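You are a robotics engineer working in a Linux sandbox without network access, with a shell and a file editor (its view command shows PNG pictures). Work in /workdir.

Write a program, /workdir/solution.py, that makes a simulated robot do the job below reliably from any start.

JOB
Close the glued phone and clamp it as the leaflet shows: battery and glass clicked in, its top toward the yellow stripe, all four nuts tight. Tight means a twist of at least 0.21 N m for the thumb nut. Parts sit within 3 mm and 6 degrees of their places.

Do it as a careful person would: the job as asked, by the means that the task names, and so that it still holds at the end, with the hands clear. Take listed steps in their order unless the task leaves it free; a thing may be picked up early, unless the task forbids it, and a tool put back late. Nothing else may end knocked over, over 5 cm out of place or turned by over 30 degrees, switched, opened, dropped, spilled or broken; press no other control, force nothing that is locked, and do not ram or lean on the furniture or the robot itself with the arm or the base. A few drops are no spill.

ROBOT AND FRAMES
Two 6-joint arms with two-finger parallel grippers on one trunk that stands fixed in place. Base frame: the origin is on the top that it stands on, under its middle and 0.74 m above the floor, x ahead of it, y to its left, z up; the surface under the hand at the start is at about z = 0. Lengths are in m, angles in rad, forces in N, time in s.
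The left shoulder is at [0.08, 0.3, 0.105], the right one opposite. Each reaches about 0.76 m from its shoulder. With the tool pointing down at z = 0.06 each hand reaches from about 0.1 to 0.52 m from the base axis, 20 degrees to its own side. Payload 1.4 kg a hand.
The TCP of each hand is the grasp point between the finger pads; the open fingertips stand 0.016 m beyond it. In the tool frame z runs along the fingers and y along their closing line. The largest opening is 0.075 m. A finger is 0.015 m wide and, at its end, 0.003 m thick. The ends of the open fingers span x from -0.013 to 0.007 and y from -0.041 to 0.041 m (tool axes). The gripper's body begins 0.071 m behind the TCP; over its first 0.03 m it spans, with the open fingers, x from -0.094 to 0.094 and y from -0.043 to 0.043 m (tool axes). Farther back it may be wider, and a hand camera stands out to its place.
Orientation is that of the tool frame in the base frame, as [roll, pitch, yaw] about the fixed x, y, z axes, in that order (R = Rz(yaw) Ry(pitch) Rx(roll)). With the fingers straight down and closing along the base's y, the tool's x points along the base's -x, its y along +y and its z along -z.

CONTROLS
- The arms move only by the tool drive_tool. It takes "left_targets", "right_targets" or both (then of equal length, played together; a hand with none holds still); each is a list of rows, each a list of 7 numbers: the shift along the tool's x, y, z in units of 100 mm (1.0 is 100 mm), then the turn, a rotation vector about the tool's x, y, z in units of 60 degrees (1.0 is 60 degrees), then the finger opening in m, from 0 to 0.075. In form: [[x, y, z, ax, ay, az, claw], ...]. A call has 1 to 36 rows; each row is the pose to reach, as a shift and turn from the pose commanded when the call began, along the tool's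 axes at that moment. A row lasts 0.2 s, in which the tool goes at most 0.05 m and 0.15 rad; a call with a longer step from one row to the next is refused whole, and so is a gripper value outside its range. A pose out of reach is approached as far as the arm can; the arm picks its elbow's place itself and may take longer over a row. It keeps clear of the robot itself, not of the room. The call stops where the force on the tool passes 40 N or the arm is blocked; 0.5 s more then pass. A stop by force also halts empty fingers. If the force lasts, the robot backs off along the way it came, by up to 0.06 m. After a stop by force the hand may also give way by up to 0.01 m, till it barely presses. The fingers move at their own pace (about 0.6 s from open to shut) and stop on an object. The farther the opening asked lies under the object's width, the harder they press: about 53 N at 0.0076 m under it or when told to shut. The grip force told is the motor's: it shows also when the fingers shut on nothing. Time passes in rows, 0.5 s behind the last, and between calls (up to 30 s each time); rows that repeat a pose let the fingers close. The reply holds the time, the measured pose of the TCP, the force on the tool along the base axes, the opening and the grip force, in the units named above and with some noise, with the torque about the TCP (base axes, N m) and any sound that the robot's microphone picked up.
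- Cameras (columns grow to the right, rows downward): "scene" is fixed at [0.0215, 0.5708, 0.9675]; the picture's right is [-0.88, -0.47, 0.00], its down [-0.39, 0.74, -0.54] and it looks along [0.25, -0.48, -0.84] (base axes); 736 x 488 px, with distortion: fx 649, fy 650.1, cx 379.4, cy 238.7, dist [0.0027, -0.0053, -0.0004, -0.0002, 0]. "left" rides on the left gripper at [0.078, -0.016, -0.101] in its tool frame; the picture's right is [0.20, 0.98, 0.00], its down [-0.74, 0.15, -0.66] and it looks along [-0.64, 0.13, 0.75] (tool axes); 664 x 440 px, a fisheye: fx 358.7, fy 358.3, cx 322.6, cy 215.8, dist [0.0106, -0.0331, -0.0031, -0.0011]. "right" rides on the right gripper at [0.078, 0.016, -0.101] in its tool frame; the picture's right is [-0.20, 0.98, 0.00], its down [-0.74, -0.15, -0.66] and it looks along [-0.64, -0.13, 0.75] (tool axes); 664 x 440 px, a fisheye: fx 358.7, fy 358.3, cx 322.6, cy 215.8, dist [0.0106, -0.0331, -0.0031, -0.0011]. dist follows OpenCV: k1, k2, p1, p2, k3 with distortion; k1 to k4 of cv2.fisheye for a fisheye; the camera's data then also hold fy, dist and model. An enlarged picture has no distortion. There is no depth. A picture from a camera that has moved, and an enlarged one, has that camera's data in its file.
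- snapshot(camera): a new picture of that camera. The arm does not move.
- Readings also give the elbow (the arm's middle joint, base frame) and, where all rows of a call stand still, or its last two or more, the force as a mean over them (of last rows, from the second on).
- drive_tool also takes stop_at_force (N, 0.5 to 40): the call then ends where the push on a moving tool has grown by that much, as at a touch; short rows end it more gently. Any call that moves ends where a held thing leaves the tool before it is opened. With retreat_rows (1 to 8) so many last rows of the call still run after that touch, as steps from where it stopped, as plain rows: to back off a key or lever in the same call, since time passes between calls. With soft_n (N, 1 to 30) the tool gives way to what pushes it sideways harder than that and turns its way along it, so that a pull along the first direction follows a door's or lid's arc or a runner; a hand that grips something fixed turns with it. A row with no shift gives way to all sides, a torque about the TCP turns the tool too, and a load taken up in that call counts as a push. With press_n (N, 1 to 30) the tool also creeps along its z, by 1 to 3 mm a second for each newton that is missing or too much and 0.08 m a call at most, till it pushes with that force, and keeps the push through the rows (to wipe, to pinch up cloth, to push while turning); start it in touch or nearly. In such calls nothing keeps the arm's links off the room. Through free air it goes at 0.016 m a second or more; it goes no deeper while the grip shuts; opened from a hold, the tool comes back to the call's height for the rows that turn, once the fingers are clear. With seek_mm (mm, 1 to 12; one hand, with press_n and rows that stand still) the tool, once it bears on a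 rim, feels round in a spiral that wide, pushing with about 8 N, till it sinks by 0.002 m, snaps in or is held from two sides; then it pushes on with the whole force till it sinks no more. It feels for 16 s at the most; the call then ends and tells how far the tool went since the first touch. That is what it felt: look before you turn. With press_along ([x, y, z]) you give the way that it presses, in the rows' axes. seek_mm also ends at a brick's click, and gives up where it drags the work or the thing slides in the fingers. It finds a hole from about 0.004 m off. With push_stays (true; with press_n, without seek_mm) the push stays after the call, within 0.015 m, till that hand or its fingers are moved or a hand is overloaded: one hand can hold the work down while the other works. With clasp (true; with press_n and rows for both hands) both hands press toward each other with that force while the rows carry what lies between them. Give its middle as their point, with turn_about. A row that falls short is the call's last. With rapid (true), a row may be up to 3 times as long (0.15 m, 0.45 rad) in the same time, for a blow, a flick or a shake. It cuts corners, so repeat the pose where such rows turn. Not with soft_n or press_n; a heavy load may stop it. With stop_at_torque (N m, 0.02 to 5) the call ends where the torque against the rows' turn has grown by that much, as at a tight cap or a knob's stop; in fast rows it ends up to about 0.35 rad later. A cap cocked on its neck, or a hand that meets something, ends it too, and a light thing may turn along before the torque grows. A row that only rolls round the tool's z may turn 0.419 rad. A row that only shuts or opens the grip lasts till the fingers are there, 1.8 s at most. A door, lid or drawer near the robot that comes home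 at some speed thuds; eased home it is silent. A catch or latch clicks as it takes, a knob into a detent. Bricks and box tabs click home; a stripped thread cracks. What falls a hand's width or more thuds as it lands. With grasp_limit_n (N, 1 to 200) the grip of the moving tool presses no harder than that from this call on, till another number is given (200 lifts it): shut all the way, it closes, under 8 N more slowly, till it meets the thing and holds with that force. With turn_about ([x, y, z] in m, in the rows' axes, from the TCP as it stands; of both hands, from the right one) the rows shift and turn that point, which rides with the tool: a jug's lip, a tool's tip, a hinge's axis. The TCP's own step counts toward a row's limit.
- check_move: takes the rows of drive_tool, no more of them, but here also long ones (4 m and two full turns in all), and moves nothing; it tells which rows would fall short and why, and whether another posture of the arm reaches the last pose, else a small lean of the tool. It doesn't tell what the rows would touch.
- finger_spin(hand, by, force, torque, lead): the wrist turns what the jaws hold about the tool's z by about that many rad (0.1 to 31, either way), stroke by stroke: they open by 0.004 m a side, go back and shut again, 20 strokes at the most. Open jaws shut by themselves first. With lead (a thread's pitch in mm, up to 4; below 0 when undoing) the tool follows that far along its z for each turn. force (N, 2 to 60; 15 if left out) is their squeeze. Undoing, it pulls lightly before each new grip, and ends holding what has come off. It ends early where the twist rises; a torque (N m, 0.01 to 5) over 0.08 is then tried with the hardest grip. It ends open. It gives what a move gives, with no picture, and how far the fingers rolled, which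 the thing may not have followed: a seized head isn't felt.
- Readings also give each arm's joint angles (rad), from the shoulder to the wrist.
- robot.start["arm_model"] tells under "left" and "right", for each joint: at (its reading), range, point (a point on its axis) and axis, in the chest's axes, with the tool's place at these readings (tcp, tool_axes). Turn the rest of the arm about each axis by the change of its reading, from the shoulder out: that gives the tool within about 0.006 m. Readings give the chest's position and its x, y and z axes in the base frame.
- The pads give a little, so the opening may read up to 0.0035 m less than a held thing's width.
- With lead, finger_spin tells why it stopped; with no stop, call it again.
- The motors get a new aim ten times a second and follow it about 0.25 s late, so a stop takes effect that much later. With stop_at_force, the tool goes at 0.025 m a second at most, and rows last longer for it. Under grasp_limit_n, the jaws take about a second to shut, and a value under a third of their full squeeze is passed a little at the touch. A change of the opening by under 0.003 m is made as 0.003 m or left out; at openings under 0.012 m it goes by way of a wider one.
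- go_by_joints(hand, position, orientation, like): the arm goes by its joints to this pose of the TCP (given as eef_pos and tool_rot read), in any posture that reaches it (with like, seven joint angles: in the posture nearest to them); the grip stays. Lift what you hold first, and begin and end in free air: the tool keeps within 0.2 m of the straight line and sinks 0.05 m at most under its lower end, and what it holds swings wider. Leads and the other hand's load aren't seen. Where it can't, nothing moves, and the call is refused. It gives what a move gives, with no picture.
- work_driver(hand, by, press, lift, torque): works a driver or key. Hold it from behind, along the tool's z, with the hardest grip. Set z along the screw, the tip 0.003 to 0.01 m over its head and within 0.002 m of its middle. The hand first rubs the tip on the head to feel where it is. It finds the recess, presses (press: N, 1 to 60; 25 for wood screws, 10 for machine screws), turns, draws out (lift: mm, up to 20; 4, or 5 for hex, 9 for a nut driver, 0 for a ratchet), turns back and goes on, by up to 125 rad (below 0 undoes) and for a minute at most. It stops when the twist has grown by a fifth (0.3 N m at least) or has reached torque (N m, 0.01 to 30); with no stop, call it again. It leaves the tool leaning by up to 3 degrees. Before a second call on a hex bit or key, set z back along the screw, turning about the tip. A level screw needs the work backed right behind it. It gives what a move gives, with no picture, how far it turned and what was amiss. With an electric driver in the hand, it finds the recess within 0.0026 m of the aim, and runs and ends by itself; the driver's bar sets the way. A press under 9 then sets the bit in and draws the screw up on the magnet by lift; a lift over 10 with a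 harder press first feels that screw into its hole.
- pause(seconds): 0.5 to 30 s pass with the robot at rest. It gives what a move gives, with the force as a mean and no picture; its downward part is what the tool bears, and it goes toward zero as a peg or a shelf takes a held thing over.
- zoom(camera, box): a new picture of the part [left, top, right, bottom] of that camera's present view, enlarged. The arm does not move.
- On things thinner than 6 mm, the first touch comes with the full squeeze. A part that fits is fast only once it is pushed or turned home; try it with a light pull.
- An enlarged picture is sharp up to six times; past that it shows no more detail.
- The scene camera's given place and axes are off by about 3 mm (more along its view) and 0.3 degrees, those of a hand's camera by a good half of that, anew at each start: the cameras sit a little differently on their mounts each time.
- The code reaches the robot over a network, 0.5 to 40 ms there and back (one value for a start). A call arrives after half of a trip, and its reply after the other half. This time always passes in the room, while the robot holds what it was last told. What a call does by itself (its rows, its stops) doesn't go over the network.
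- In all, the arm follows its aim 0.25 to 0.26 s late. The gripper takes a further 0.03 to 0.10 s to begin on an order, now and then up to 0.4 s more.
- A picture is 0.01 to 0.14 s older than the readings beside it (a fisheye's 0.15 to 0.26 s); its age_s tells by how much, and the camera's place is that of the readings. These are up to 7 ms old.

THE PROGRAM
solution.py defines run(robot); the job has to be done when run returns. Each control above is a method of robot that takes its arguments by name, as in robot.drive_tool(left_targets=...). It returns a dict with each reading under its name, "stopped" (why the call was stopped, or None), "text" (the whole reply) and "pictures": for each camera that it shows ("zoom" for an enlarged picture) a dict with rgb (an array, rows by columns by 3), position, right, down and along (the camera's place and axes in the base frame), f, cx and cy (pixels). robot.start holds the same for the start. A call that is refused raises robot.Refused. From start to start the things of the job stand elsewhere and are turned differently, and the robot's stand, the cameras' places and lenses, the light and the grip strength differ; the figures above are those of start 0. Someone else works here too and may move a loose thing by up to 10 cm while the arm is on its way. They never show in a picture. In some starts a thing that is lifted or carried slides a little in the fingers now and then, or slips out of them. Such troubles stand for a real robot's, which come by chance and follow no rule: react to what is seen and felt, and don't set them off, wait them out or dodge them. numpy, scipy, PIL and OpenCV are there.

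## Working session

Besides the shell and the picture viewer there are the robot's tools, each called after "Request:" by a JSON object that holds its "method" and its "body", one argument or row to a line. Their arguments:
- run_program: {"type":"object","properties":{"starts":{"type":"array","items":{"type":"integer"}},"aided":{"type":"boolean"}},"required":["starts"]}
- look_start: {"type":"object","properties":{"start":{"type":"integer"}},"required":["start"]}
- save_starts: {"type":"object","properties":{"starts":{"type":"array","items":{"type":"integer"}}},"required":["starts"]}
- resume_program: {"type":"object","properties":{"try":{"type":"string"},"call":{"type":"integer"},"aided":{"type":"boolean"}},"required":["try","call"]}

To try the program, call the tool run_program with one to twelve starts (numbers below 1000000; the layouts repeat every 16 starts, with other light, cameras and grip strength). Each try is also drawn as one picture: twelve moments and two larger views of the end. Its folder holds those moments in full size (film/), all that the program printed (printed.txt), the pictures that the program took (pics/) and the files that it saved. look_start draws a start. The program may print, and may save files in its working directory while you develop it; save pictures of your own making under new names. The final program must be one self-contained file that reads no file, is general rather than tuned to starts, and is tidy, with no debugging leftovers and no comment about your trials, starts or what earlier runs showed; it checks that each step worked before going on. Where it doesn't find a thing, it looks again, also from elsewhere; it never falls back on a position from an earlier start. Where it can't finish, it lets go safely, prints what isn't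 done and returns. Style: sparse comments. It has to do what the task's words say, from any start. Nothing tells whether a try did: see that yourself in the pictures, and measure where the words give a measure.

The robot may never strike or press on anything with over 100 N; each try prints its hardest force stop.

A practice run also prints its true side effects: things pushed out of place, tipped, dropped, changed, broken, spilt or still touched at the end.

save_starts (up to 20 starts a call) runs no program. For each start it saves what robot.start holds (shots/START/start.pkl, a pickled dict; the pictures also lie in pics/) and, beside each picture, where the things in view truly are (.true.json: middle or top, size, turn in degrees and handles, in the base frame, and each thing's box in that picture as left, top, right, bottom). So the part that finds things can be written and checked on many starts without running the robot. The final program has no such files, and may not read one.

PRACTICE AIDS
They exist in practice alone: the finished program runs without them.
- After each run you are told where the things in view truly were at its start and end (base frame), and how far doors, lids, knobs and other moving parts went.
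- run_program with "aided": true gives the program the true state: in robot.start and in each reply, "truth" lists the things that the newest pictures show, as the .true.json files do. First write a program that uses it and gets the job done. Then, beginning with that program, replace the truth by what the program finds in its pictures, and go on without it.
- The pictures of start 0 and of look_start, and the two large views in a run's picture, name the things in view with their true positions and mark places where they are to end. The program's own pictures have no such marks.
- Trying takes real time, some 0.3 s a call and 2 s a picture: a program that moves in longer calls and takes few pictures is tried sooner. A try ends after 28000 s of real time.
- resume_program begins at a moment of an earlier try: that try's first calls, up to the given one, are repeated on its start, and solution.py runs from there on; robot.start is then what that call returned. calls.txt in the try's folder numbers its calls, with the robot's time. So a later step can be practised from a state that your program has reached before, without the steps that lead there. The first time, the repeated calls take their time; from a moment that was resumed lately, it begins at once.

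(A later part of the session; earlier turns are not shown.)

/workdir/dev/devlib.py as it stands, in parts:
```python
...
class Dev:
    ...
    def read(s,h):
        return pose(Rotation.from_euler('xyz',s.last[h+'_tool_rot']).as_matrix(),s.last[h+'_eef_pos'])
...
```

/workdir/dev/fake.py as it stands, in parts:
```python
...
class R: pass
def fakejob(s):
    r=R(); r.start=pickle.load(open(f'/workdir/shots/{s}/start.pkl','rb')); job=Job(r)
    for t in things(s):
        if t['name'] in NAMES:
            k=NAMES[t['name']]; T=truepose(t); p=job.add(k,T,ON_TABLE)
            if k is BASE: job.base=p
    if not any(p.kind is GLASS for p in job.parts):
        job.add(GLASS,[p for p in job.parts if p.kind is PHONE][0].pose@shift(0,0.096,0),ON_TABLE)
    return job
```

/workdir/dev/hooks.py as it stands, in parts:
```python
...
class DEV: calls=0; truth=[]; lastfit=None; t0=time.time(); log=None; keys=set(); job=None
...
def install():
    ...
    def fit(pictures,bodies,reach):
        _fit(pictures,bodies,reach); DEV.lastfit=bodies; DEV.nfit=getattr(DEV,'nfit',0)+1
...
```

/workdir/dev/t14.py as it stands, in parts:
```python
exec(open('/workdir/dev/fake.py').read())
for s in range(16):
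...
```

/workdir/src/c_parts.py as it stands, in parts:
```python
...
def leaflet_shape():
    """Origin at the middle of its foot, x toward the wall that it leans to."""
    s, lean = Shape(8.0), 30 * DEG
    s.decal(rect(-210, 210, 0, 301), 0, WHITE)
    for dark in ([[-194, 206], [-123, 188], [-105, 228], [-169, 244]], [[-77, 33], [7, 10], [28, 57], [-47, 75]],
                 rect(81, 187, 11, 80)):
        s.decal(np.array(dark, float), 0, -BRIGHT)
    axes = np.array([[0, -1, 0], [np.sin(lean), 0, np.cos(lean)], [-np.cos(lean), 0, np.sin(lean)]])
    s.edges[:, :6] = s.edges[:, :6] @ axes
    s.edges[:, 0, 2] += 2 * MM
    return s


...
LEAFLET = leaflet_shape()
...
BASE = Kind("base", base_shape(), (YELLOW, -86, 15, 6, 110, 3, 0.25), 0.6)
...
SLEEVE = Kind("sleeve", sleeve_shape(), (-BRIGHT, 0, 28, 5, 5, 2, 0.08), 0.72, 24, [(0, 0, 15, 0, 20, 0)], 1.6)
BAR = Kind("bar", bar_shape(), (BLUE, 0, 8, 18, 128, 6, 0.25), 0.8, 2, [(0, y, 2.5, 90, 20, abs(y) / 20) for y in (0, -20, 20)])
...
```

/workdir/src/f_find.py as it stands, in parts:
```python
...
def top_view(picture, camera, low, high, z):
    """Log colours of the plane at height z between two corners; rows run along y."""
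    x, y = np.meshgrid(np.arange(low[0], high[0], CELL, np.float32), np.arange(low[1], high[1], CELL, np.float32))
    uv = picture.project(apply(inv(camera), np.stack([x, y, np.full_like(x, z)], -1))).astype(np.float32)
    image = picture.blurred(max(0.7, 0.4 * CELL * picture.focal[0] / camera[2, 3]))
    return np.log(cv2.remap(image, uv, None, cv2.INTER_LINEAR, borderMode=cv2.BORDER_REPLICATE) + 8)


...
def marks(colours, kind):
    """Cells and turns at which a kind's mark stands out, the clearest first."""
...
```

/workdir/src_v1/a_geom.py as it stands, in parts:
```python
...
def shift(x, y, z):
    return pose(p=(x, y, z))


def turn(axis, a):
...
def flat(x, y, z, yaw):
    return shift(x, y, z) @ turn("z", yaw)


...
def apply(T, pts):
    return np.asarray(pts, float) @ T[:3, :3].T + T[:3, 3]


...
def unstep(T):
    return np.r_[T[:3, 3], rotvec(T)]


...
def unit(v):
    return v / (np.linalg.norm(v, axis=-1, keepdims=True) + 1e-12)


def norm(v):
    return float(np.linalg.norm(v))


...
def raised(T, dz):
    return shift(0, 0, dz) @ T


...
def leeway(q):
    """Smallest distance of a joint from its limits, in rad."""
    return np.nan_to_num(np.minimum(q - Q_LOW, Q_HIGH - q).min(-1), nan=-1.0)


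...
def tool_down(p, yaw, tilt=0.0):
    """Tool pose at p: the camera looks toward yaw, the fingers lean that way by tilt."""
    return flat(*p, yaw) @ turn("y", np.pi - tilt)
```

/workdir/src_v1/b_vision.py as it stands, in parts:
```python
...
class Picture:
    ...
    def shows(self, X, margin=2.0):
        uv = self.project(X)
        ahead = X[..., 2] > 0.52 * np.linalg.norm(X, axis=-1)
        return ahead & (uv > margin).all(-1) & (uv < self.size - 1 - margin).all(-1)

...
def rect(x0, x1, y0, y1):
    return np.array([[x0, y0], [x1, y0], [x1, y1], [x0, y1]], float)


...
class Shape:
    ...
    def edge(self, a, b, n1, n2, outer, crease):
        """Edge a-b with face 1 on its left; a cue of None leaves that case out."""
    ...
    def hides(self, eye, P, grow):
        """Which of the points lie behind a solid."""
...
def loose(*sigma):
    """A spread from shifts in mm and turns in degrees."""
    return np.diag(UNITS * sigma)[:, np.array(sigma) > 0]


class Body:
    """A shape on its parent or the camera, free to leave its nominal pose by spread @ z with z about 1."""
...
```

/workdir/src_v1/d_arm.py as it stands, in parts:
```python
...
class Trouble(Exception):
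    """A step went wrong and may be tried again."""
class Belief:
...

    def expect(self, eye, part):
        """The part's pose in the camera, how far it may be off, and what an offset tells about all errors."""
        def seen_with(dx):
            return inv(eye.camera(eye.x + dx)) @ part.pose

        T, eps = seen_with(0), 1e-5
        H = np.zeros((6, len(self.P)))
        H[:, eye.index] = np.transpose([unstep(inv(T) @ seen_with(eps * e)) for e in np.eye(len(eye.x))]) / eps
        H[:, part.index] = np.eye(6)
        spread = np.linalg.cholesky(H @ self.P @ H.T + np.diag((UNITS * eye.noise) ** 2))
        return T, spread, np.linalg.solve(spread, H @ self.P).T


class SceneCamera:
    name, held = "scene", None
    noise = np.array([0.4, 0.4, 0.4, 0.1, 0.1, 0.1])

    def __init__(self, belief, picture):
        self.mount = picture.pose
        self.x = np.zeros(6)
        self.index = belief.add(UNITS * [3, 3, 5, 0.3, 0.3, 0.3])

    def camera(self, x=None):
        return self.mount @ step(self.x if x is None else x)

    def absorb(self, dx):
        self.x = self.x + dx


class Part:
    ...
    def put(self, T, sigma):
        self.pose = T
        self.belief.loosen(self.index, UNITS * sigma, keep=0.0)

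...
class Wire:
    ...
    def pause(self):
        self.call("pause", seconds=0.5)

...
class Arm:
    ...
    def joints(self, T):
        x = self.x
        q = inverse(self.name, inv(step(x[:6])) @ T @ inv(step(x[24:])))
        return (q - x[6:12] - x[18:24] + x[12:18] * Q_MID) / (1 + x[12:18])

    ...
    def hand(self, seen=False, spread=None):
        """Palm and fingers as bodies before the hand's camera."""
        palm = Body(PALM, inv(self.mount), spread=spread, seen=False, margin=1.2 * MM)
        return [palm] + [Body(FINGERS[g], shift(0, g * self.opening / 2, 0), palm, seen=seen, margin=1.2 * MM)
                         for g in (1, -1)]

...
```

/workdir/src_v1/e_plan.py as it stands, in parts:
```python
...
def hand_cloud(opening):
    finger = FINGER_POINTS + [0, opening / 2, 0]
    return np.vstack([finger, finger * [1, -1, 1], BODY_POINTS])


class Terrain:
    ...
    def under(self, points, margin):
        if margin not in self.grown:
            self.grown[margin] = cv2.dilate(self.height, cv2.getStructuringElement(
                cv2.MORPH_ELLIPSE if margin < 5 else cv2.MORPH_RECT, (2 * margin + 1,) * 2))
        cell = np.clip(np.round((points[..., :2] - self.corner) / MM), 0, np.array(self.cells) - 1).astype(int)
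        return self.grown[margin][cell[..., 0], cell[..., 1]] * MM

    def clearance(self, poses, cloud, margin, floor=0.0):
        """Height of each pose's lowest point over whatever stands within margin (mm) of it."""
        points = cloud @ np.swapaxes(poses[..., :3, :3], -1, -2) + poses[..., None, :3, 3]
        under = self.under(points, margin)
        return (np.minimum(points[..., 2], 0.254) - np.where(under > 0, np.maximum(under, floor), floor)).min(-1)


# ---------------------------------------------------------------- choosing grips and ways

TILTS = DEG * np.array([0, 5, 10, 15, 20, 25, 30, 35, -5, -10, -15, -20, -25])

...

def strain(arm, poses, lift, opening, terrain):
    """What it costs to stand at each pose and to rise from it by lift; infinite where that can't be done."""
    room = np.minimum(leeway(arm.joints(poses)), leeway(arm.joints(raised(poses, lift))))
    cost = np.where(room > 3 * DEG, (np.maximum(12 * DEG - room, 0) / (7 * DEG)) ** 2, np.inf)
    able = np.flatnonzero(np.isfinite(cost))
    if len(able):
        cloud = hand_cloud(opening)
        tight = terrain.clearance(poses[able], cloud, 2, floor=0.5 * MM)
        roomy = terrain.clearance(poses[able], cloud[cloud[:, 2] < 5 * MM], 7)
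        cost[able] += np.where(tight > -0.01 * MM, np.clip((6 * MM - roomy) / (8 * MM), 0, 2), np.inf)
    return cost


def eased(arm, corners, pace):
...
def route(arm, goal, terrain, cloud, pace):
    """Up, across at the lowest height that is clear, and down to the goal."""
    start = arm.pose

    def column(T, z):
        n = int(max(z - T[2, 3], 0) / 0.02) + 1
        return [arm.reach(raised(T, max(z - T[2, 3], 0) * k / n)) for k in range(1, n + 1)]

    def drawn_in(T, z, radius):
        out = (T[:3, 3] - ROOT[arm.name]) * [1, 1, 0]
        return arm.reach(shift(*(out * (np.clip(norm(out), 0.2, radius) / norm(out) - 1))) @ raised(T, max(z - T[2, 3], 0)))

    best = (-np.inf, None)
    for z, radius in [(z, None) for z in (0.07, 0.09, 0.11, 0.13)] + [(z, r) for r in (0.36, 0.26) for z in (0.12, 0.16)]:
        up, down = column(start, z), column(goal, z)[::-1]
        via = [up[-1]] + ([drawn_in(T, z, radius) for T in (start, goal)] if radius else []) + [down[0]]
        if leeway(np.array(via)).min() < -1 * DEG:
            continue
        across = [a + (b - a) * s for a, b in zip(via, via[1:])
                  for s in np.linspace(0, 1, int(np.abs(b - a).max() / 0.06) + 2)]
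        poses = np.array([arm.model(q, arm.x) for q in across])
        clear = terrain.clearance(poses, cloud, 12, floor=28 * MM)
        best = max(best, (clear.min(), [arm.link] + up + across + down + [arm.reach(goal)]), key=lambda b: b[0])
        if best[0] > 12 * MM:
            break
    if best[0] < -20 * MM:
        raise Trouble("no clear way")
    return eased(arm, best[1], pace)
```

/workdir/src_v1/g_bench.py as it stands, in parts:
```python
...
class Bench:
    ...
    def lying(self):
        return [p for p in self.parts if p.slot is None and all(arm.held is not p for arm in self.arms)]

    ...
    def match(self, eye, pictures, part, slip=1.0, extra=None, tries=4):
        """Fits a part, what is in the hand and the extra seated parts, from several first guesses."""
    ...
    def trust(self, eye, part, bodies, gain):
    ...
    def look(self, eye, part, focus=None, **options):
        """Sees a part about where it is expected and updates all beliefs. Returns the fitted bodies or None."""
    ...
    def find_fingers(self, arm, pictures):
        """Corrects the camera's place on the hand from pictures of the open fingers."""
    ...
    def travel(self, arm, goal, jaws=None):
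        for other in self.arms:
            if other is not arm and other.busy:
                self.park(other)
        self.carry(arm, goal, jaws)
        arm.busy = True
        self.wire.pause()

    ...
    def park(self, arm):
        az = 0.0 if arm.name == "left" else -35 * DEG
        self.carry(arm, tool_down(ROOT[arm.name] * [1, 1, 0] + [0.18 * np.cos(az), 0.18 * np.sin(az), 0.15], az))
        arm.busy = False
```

View /workdir/runs/tmp/a.png

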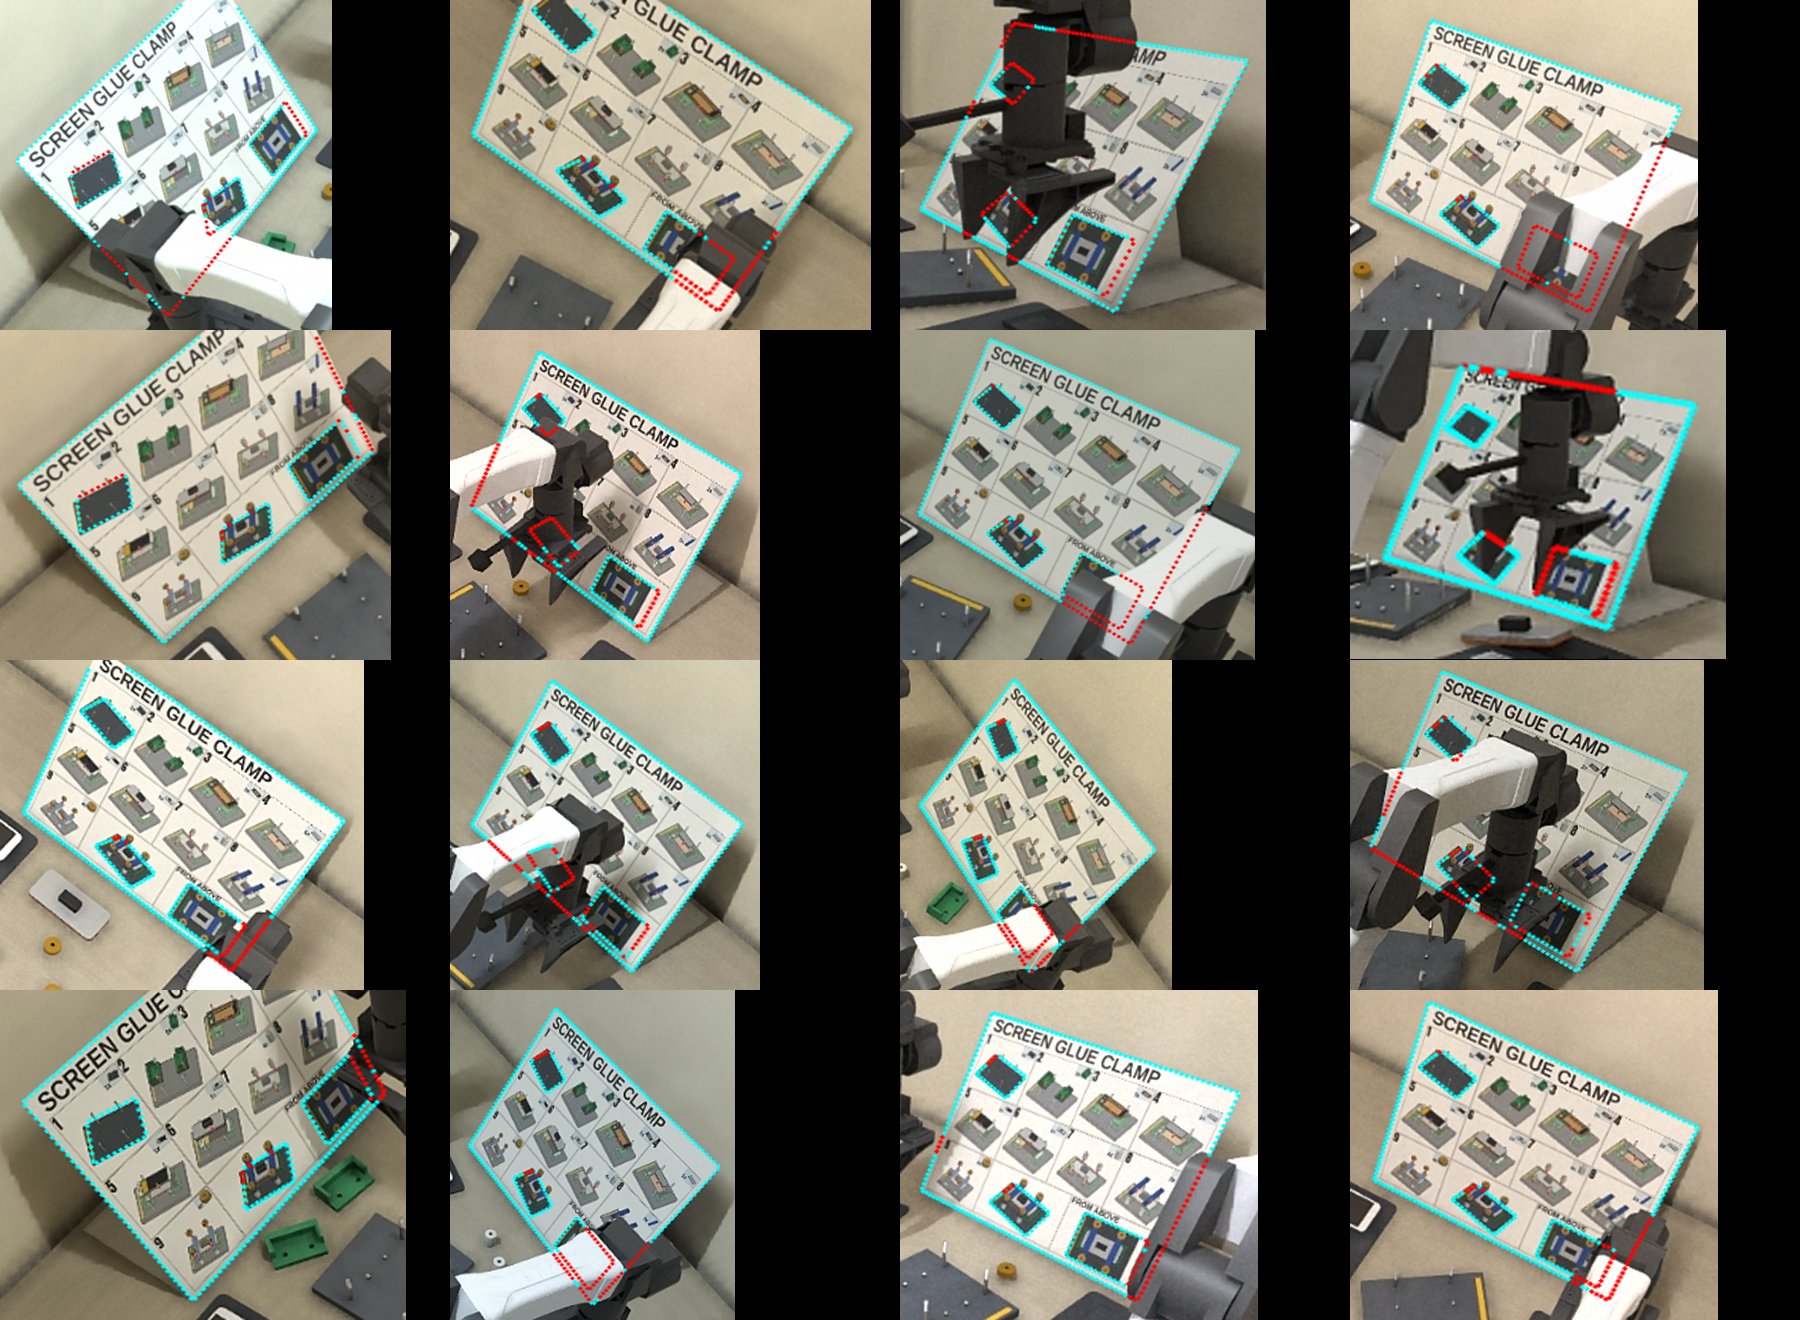

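```bash
cd /workdir; python3 - <<'E'
s=open('src/c_parts.py').read()
s=s.replace("rect(81, 187, 11, 80)","rect(81, 174, 11, 80)")
open('src/c_parts.py','w').write(s)

s=open('src/d_arm.py').read()
a=s.index("    def expect(self, eye, part):"); b=s.index("class SceneCamera")
s=s[:a]+'''    def sight_line(self, eye, part):
        """The part's pose in the camera, and how that depends on all errors."""
        def seen_with(dx):
            return inv(eye.camera(eye.x + dx)) @ part.pose

        T, eps = seen_with(0), 1e-5
        H = np.zeros((6, len(self.P)))
        H[:, eye.index] = np.transpose([unstep(inv(T) @ seen_with(eps * e)) for e in np.eye(len(eye.x))]) / eps
        H[:, part.index] = np.eye(6)
        return T, H

    def expect(self, eye, part):
        """The part's pose in the camera, how far it may be off, and what an offset tells about all errors."""
        T, H = self.sight_line(eye, part)
        spread = np.linalg.cholesky(H @ self.P @ H.T + np.diag((UNITS * eye.noise) ** 2))
        return T, spread, np.linalg.solve(spread, H @ self.P).T

    def pin(self, eye, part, yaw):
        """Takes it as known in which direction the camera has the part and, within yaw, how it is turned."""
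        T, H = self.sight_line(eye, part)
        ray = np.r_[unit(inv(T)[:3, 3]), 0, 0, 0]
        doubt = np.diag((UNITS * [3, 3, 3, 100, 100, yaw]) ** 2) + np.outer(ray, ray)
        self.P -= self.P @ H.T @ np.linalg.solve(H @ self.P @ H.T + doubt, H @ self.P)


'''+s[b:]
open('src/d_arm.py','w').write(s)

s=open('src/e_plan.py').read()
s=s.replace('''def strain(arm, poses, lift, opening, terrain):
    """What it costs to stand at each pose and to rise from it by lift; infinite where that can't be done."""
    room = np.minimum(leeway(arm.joints(poses)), leeway(arm.joints(raised(poses, lift))))
    cost = np.where(room > 3 * DEG, (np.maximum(12 * DEG - room, 0) / (7 * DEG)) ** 2, np.inf)
    able = np.flatnonzero(np.isfinite(cost))
    if len(able):
        cloud = hand_cloud(opening)
        tight = terrain.clearance(poses[able], cloud, 2, floor=0.5 * MM)
        roomy = terrain.clearance(poses[able], cloud[cloud[:, 2] < 5 * MM], 7)
        cost[able] += np.where(tight > -0.01 * MM, np.clip((6 * MM - roomy) / (8 * MM), 0, 2), np.inf)
    return cost
''','''def strain(arm, poses, lift, opening, terrain):
    """What it costs to stand at each pose and to rise from it by lift; infinite where that can't be done."""
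    q = arm.joints(poses)
    room = np.minimum(leeway(q), leeway(arm.joints(raised(poses, lift))))
    cost = np.where(room > 3 * DEG, (np.maximum(12 * DEG - room, 0) / (7 * DEG)) ** 2, np.inf)
    able, cloud = np.flatnonzero(np.isfinite(cost)), hand_cloud(opening)
    for some in (able[k:k + 100] for k in range(0, len(able), 100)):
        tight = terrain.clearance(poses[some], cloud, 2, floor=0.5 * MM)
        roomy = terrain.clearance(poses[some], cloud[cloud[:, 2] < 5 * MM], 7)
        clear = (tight > -0.01 * MM) & terrain.elbow_room(arm, q[some])
        cost[some] += np.where(clear, np.clip((6 * MM - roomy) / (8 * MM), 0, 2), np.inf)
    return cost
''')
s=s.replace('''

# ---------------------------------------------------------------- choosing grips''','''
    def elbow_room(self, arm, q):
        out = SHOULDER + UPPER * np.sin(q[:, 1:2])
        return self.under(ROOT[arm.name][:2] + out * np.c_[np.cos(q[:, 0]), np.sin(q[:, 0])], 65) < 0.25


# ---------------------------------------------------------------- choosing grips''')
s=s.replace('''        clear = terrain.clearance(poses, cloud, 12, floor=28 * MM)
''','''        clear = terrain.clearance(poses, cloud, 12, floor=28 * MM) - ~terrain.elbow_room(arm, np.array(across))
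''')
open('src/e_plan.py','w').write(s)
E
cat > src/g2_survey.py <<'E'


# ---------------------------------------------------------------- finding things

ANYWHERE = np.array([1000, 1000, 0, 0, 0, 300])
HALF_TABLE = 0.65


class Survey(Bench):
    def __init__(self, robot):
        super().__init__(robot)
        self.leaflet = self.spots = self.probe = None

    def find_leaflet(self):
        """The leaflet stands at the middle of the table's far side; a wall runs along the table's left edge."""
        for eye in [self.scene, self.scene, *self.arms]:
            picture, fits = self.wire.picture(eye.name), []
            for x in np.arange(0.42, 0.72, 0.03):
                for y in np.arange(-0.33, 0.34, 0.03):
                    fits.append(Body(LEAFLET, inv(eye.camera()) @ shift(x, y, 0), spread=loose(15, 15, 2, 0.3, 0.3, 1)))
                    fit([picture], fits[-1:], (24, 12, 5))
            best = max(fits, key=lambda b: b.matched)
            if best.support > 0.62:
                self.leaflet = shift(*(eye.camera() @ best.pose)[:2, 3], 0)
                break
            for arm in self.arms:
                self.park(arm)
        else:
            raise Trouble("can't find the leaflet")
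        slabs = [(rect(x - 10, 250, -220, 220), (x + 4) * 1.75) for x in range(0, 150, 4)]
        slabs += [(rect(-900, 400, HALF_TABLE / MM - 10, 1200), 300), (rect(190, 500, -1200, 1200), 300)]
        self.fixtures += [apply(self.leaflet, MM * np.c_[outline, np.full(4, z)]) for outline, z in slabs]
        grid = np.array([(x, y, 0) for x in np.arange(0.06, 0.68, 0.02) for y in np.arange(-0.9, 0.9, 0.02)])
        self.spots = grid[self.on_table(grid, 0.03)]

    def on_table(self, points, margin=0.0):
        x, y, _ = apply(inv(self.leaflet), points).T
        behind = (x > -margin) & (np.abs(y) < 0.21 + margin)
        return (np.abs(y) < HALF_TABLE - margin) & (x < 0.2 - margin) & (np.asarray(points).T[0] > margin) & ~behind

    def in_view(self, eye, camera, points):
        X = apply(inv(camera), points)
        shown = self.first[eye.name].shows(X, 8)
        for body in eye.hand() if eye is not self.scene else ():
            back = inv(body.pose)
            shown[shown] = ~body.shape.hides(back[:3, 3], apply(back, X[shown]), 1 * MM)
        return shown

    def guesses(self, eye, picture, kinds):
        """Where the marks of these kinds stand out: the kind, a ray from the camera, and the turn."""
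        camera = eye.camera()
        spots = self.spots[self.in_view(eye, camera, self.spots)]
        if eye is not self.scene:
            spots = spots[np.linalg.norm(spots - camera[:3, 3], axis=1) < 2 * camera[2, 3]]
        if not len(spots):
            return
        low = spots.min(0) - 0.06
        colours = top_view(picture, camera, low, spots.max(0) + 0.06, 15 * MM)
        for kind in kinds:
            found = marks(colours, kind)
            points = np.array([[*(low[:2] + cell * CELL), 15 * MM] for cell, _ in found]).reshape(-1, 3)
            usable = self.in_view(eye, camera, points) & self.on_table(points)
            for k in np.flatnonzero(usable)[:24 if kind is SLEEVE else 6]:
                yield kind, points[k] - camera[:3, 3], found[k][1]

    def taken(self, kind, T):
        """Whether a known thing already accounts for what is seen there."""
        for part in self.lying():
            if part.kind is kind and norm((part.pose - T)[:2, 3]) < max(28 * MM, 0.6 * kind.radius):
                return True
            if part.kind is not BASE and part.kind.radius > kind.radius:
                if (np.abs(apply(inv(part.pose), T[:3, 3])[:2]) < 0.8 * part.kind.shape.points.max(0)[:2]).all():
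                    return kind is not BAR
        return any(s.part and s.kind is kind and norm((self.base.pose @ s.seat - T)[:2, 3]) < 28 * MM for s in self.slots)

    def confirm(self, eye, picture, kind, ray, yaw, height, sigma):
        """Fits a kind at a guess, as lying at this height, and looks closer; returns the new part or None."""
        place = eye.camera()[:3, 3]
        place = place + ray * (height + kind.mark[2] * MM - place[2]) / ray[2]
        turns = {1: (0, 180), 12: (0, 10, 20)}.get(kind.turns, (0,))
        poses = [flat(*place[:2], height, yaw + a * DEG) @ shift(-kind.mark[1] * MM, 0, 0) for a in turns]
        if any(self.taken(kind, T) for T in poses):
            return None
        part = self.probe = self.probe or Part(self.belief, kind, poses[0], sigma)
        part.kind = kind

        def attempt(T):
            part.put(T, np.maximum(sigma, ANYWHERE))
            self.belief.pin(eye, part, 6)
            return self.match(eye, [picture], part, tries=3)

        bodies, gain = attempt(max(poses, key=lambda T: attempt(T)[0][part].matched) if len(poses) > 1 else poses[0])
        if bodies[part].support < kind.proof - 0.08 or bodies[part].matched < 0.3 * kind.outline:
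            return None
        kept = self.belief.P.copy(), [(thing, thing.x) for thing in (self.scene, *self.arms)], [(p, p.pose) for p in self.parts]
        self.trust(eye, part, bodies, gain)
        if self.look(eye, part, patient=False) and not self.taken(kind, part.pose):
            self.parts.append(part)
            self.probe = None
            return part
        self.belief.P = kept[0]
        for thing, x in kept[1]:
            thing.x = x
        for other, T in kept[2]:
            other.pose = T
        return None
E
cat > solution.py <<'E'
exec(open('/workdir/dev/load.py').read())
exec(open('/workdir/src/g2_survey.py').read())
def run(robot):
    install(); job=Survey(robot)
    try:
        job.find_leaflet(); log('leaflet',job.leaflet[:3,3]/MM)
        for arm in job.arms:
            job.park(arm); job.wire.pause()
            pics=[job.first[arm.name],job.wire.picture(arm.name)]; m=arm.mount
            log('fingers',job.find_fingers(arm,pics),unstep(inv(m)@arm.mount)/UNITS)
        terrain=job.terrain(); cloud=hand_cloud(0.075); views=[]
        for arm in job.arms:
            for az in np.arange(-105,106,15)*DEG:
                for r in (0.16,0.22,0.28,0.34,0.40):
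                    for roll in np.arange(-90,91,45)*DEG:
                        for z in (0.17,0.15,0.13):
                            T=tool_down(ROOT[arm.name]*[1,1,0]+[r*np.cos(az),r*np.sin(az),z],az+roll); q=arm.joints(T)
                            if leeway(q)>2*DEG: break
                        else: continue
                        if terrain.clearance(T[None],cloud,25)[0]<0.02 or not terrain.elbow_room(arm,q[None])[0] or T[0,3]<0.1 or T[1,3]*np.sign(ROOT[arm.name][1])<-0.08: continue
                        C=T@arm.mount; near=np.linalg.norm(job.spots-C[:3,3],axis=1)<1.6*C[2,3]
                        for d in ((0.03,0,0),(-0.03,0,0),(0,0.03,0),(0,-0.03,0)): near[near]=job.in_view(arm,C,job.spots[near]+d)
                        views.append((arm,T,near,az,r,roll,z))
        log(len(views),'views',len(job.spots),'spots',np.any([v[2] for v in views],0).sum())
        need=np.ones(len(job.spots)); chosen=[]
        while True:
            v=max(views,key=lambda v:need[v[2]].sum()); g=need[v[2]].sum()
            if g<6: break
            need[v[2]]=0; chosen.append(v); log(v[0].name,round(v[3]/DEG),v[4],round(v[5]/DEG),v[6],g)
        data=[]
        for v in sorted(chosen,key=lambda v:(v[0].name,v[3])):
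            arm=v[0]; job.travel(arm,v[1]); p=job.wire.picture(arm.name)
            data.append(dict(call=DEV.calls,arm=arm.name,link=arm.link,mount=arm.mount,truth=DEV.truth,leaflet=job.leaflet,readings={k:v for k,v in job.wire.readings.items() if k not in('pictures','truth')}))
        for arm in job.arms: job.park(arm)
        job.wire.picture('scene'); data.append(dict(call=DEV.calls,arm='scene',truth=DEV.truth,leaflet=job.leaflet))
        pickle.dump(data,open('survey.pkl','wb'))
    except Exception: log(traceback.format_exc())
E
mv src/g2_survey.py src/gg_survey.py; sed -i '/g2_survey/d' solution.py; ls src; cat > dev/dry.py <<'E'
exec(open('/workdir/dev/fake.py').read())
E
python3 - <<'E'
exec(open('/workdir/dev/fake.py').read())
src=open('/workdir/solution.py').read()
for s in (5,14):
    r=R(); r.start=pickle.load(open(f'/workdir/shots/{s}/start.pkl','rb')); job=Survey(r); job.wire.picture=lambda n: job.first[n]
    log=print; job.find_leaflet(); t=time.time()
    a=src.index("        terrain=job.terrain()"); b=src.index("        data=[]")
    import textwrap; exec(textwrap.dedent(src[a:b])); print(time.time()-t)
E
```

```text
a_geom.py
b_vision.py
c_parts.py
d_arm.py
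e_plan.py
f_find.py
g_bench.py
gg_survey.py
h_job.py
314 views 1744 spots 1642
right 45 0.22 -45 0.17 277.0
left -30 0.28 90 0.17 250.0
right -30 0.22 0 0.17 220.0
right -60 0.34 45 0.15 153.0
right 45 0.28 90 0.17 152.0
left -15 0.34 -45 0.15 94.0
right -45 0.34 -45 0.15 92.0
left -75 0.16 45 0.15 72.0
right -15 0.28 -90 0.17 65.0
right 15 0.22 -45 0.17 50.0
right -75 0.34 -45 0.15 42.0
right -45 0.4 -90 0.13 38.0
left -15 0.4 -90 0.13 34.0
right -30 0.4 90 0.13 22.0
left -60 0.34 -90 0.15 14.0
left -15 0.4 90 0.13 14.0
left -30 0.4 -90 0.13 13.0
left -15 0.22 90 0.15 11.0
right -15 0.4 -90 0.13 11.0
right -45 0.4 90 0.13 7.0
0.9732785224914551
446 views 1816 spots 1778
left -45 0.22 45 0.17 286.0
right 15 0.28 -90 0.17 267.0
left 30 0.28 0 0.15 229.0
left -45 0.28 -90 0.17 181.0
left 30 0.34 45 0.15 138.0
right -15 0.28 90 0.17 122.0
left -15 0.22 -45 0.17 88.0
left 45 0.28 90 0.17 80.0
right 15 0.22 -45 0.17 79.0
right 45 0.34 -90 0.15 49.0
left 30 0.4 -90 0.13 48.0
right 0 0.4 90 0.13 34.0
left 60 0.34 45 0.15 30.0
left 15 0.4 -90 0.13 29.0
right 15 0.4 90 0.13 22.0
left -15 0.28 -90 0.17 21.0
right 0 0.16 45 0.15 18.0
left 45 0.34 45 0.15 14.0
right -15 0.4 90 0.13 14.0
left 75 0.22 -45 0.17 9.0
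left 45 0.4 -90 0.13 7.0
1.2280879020690918
```

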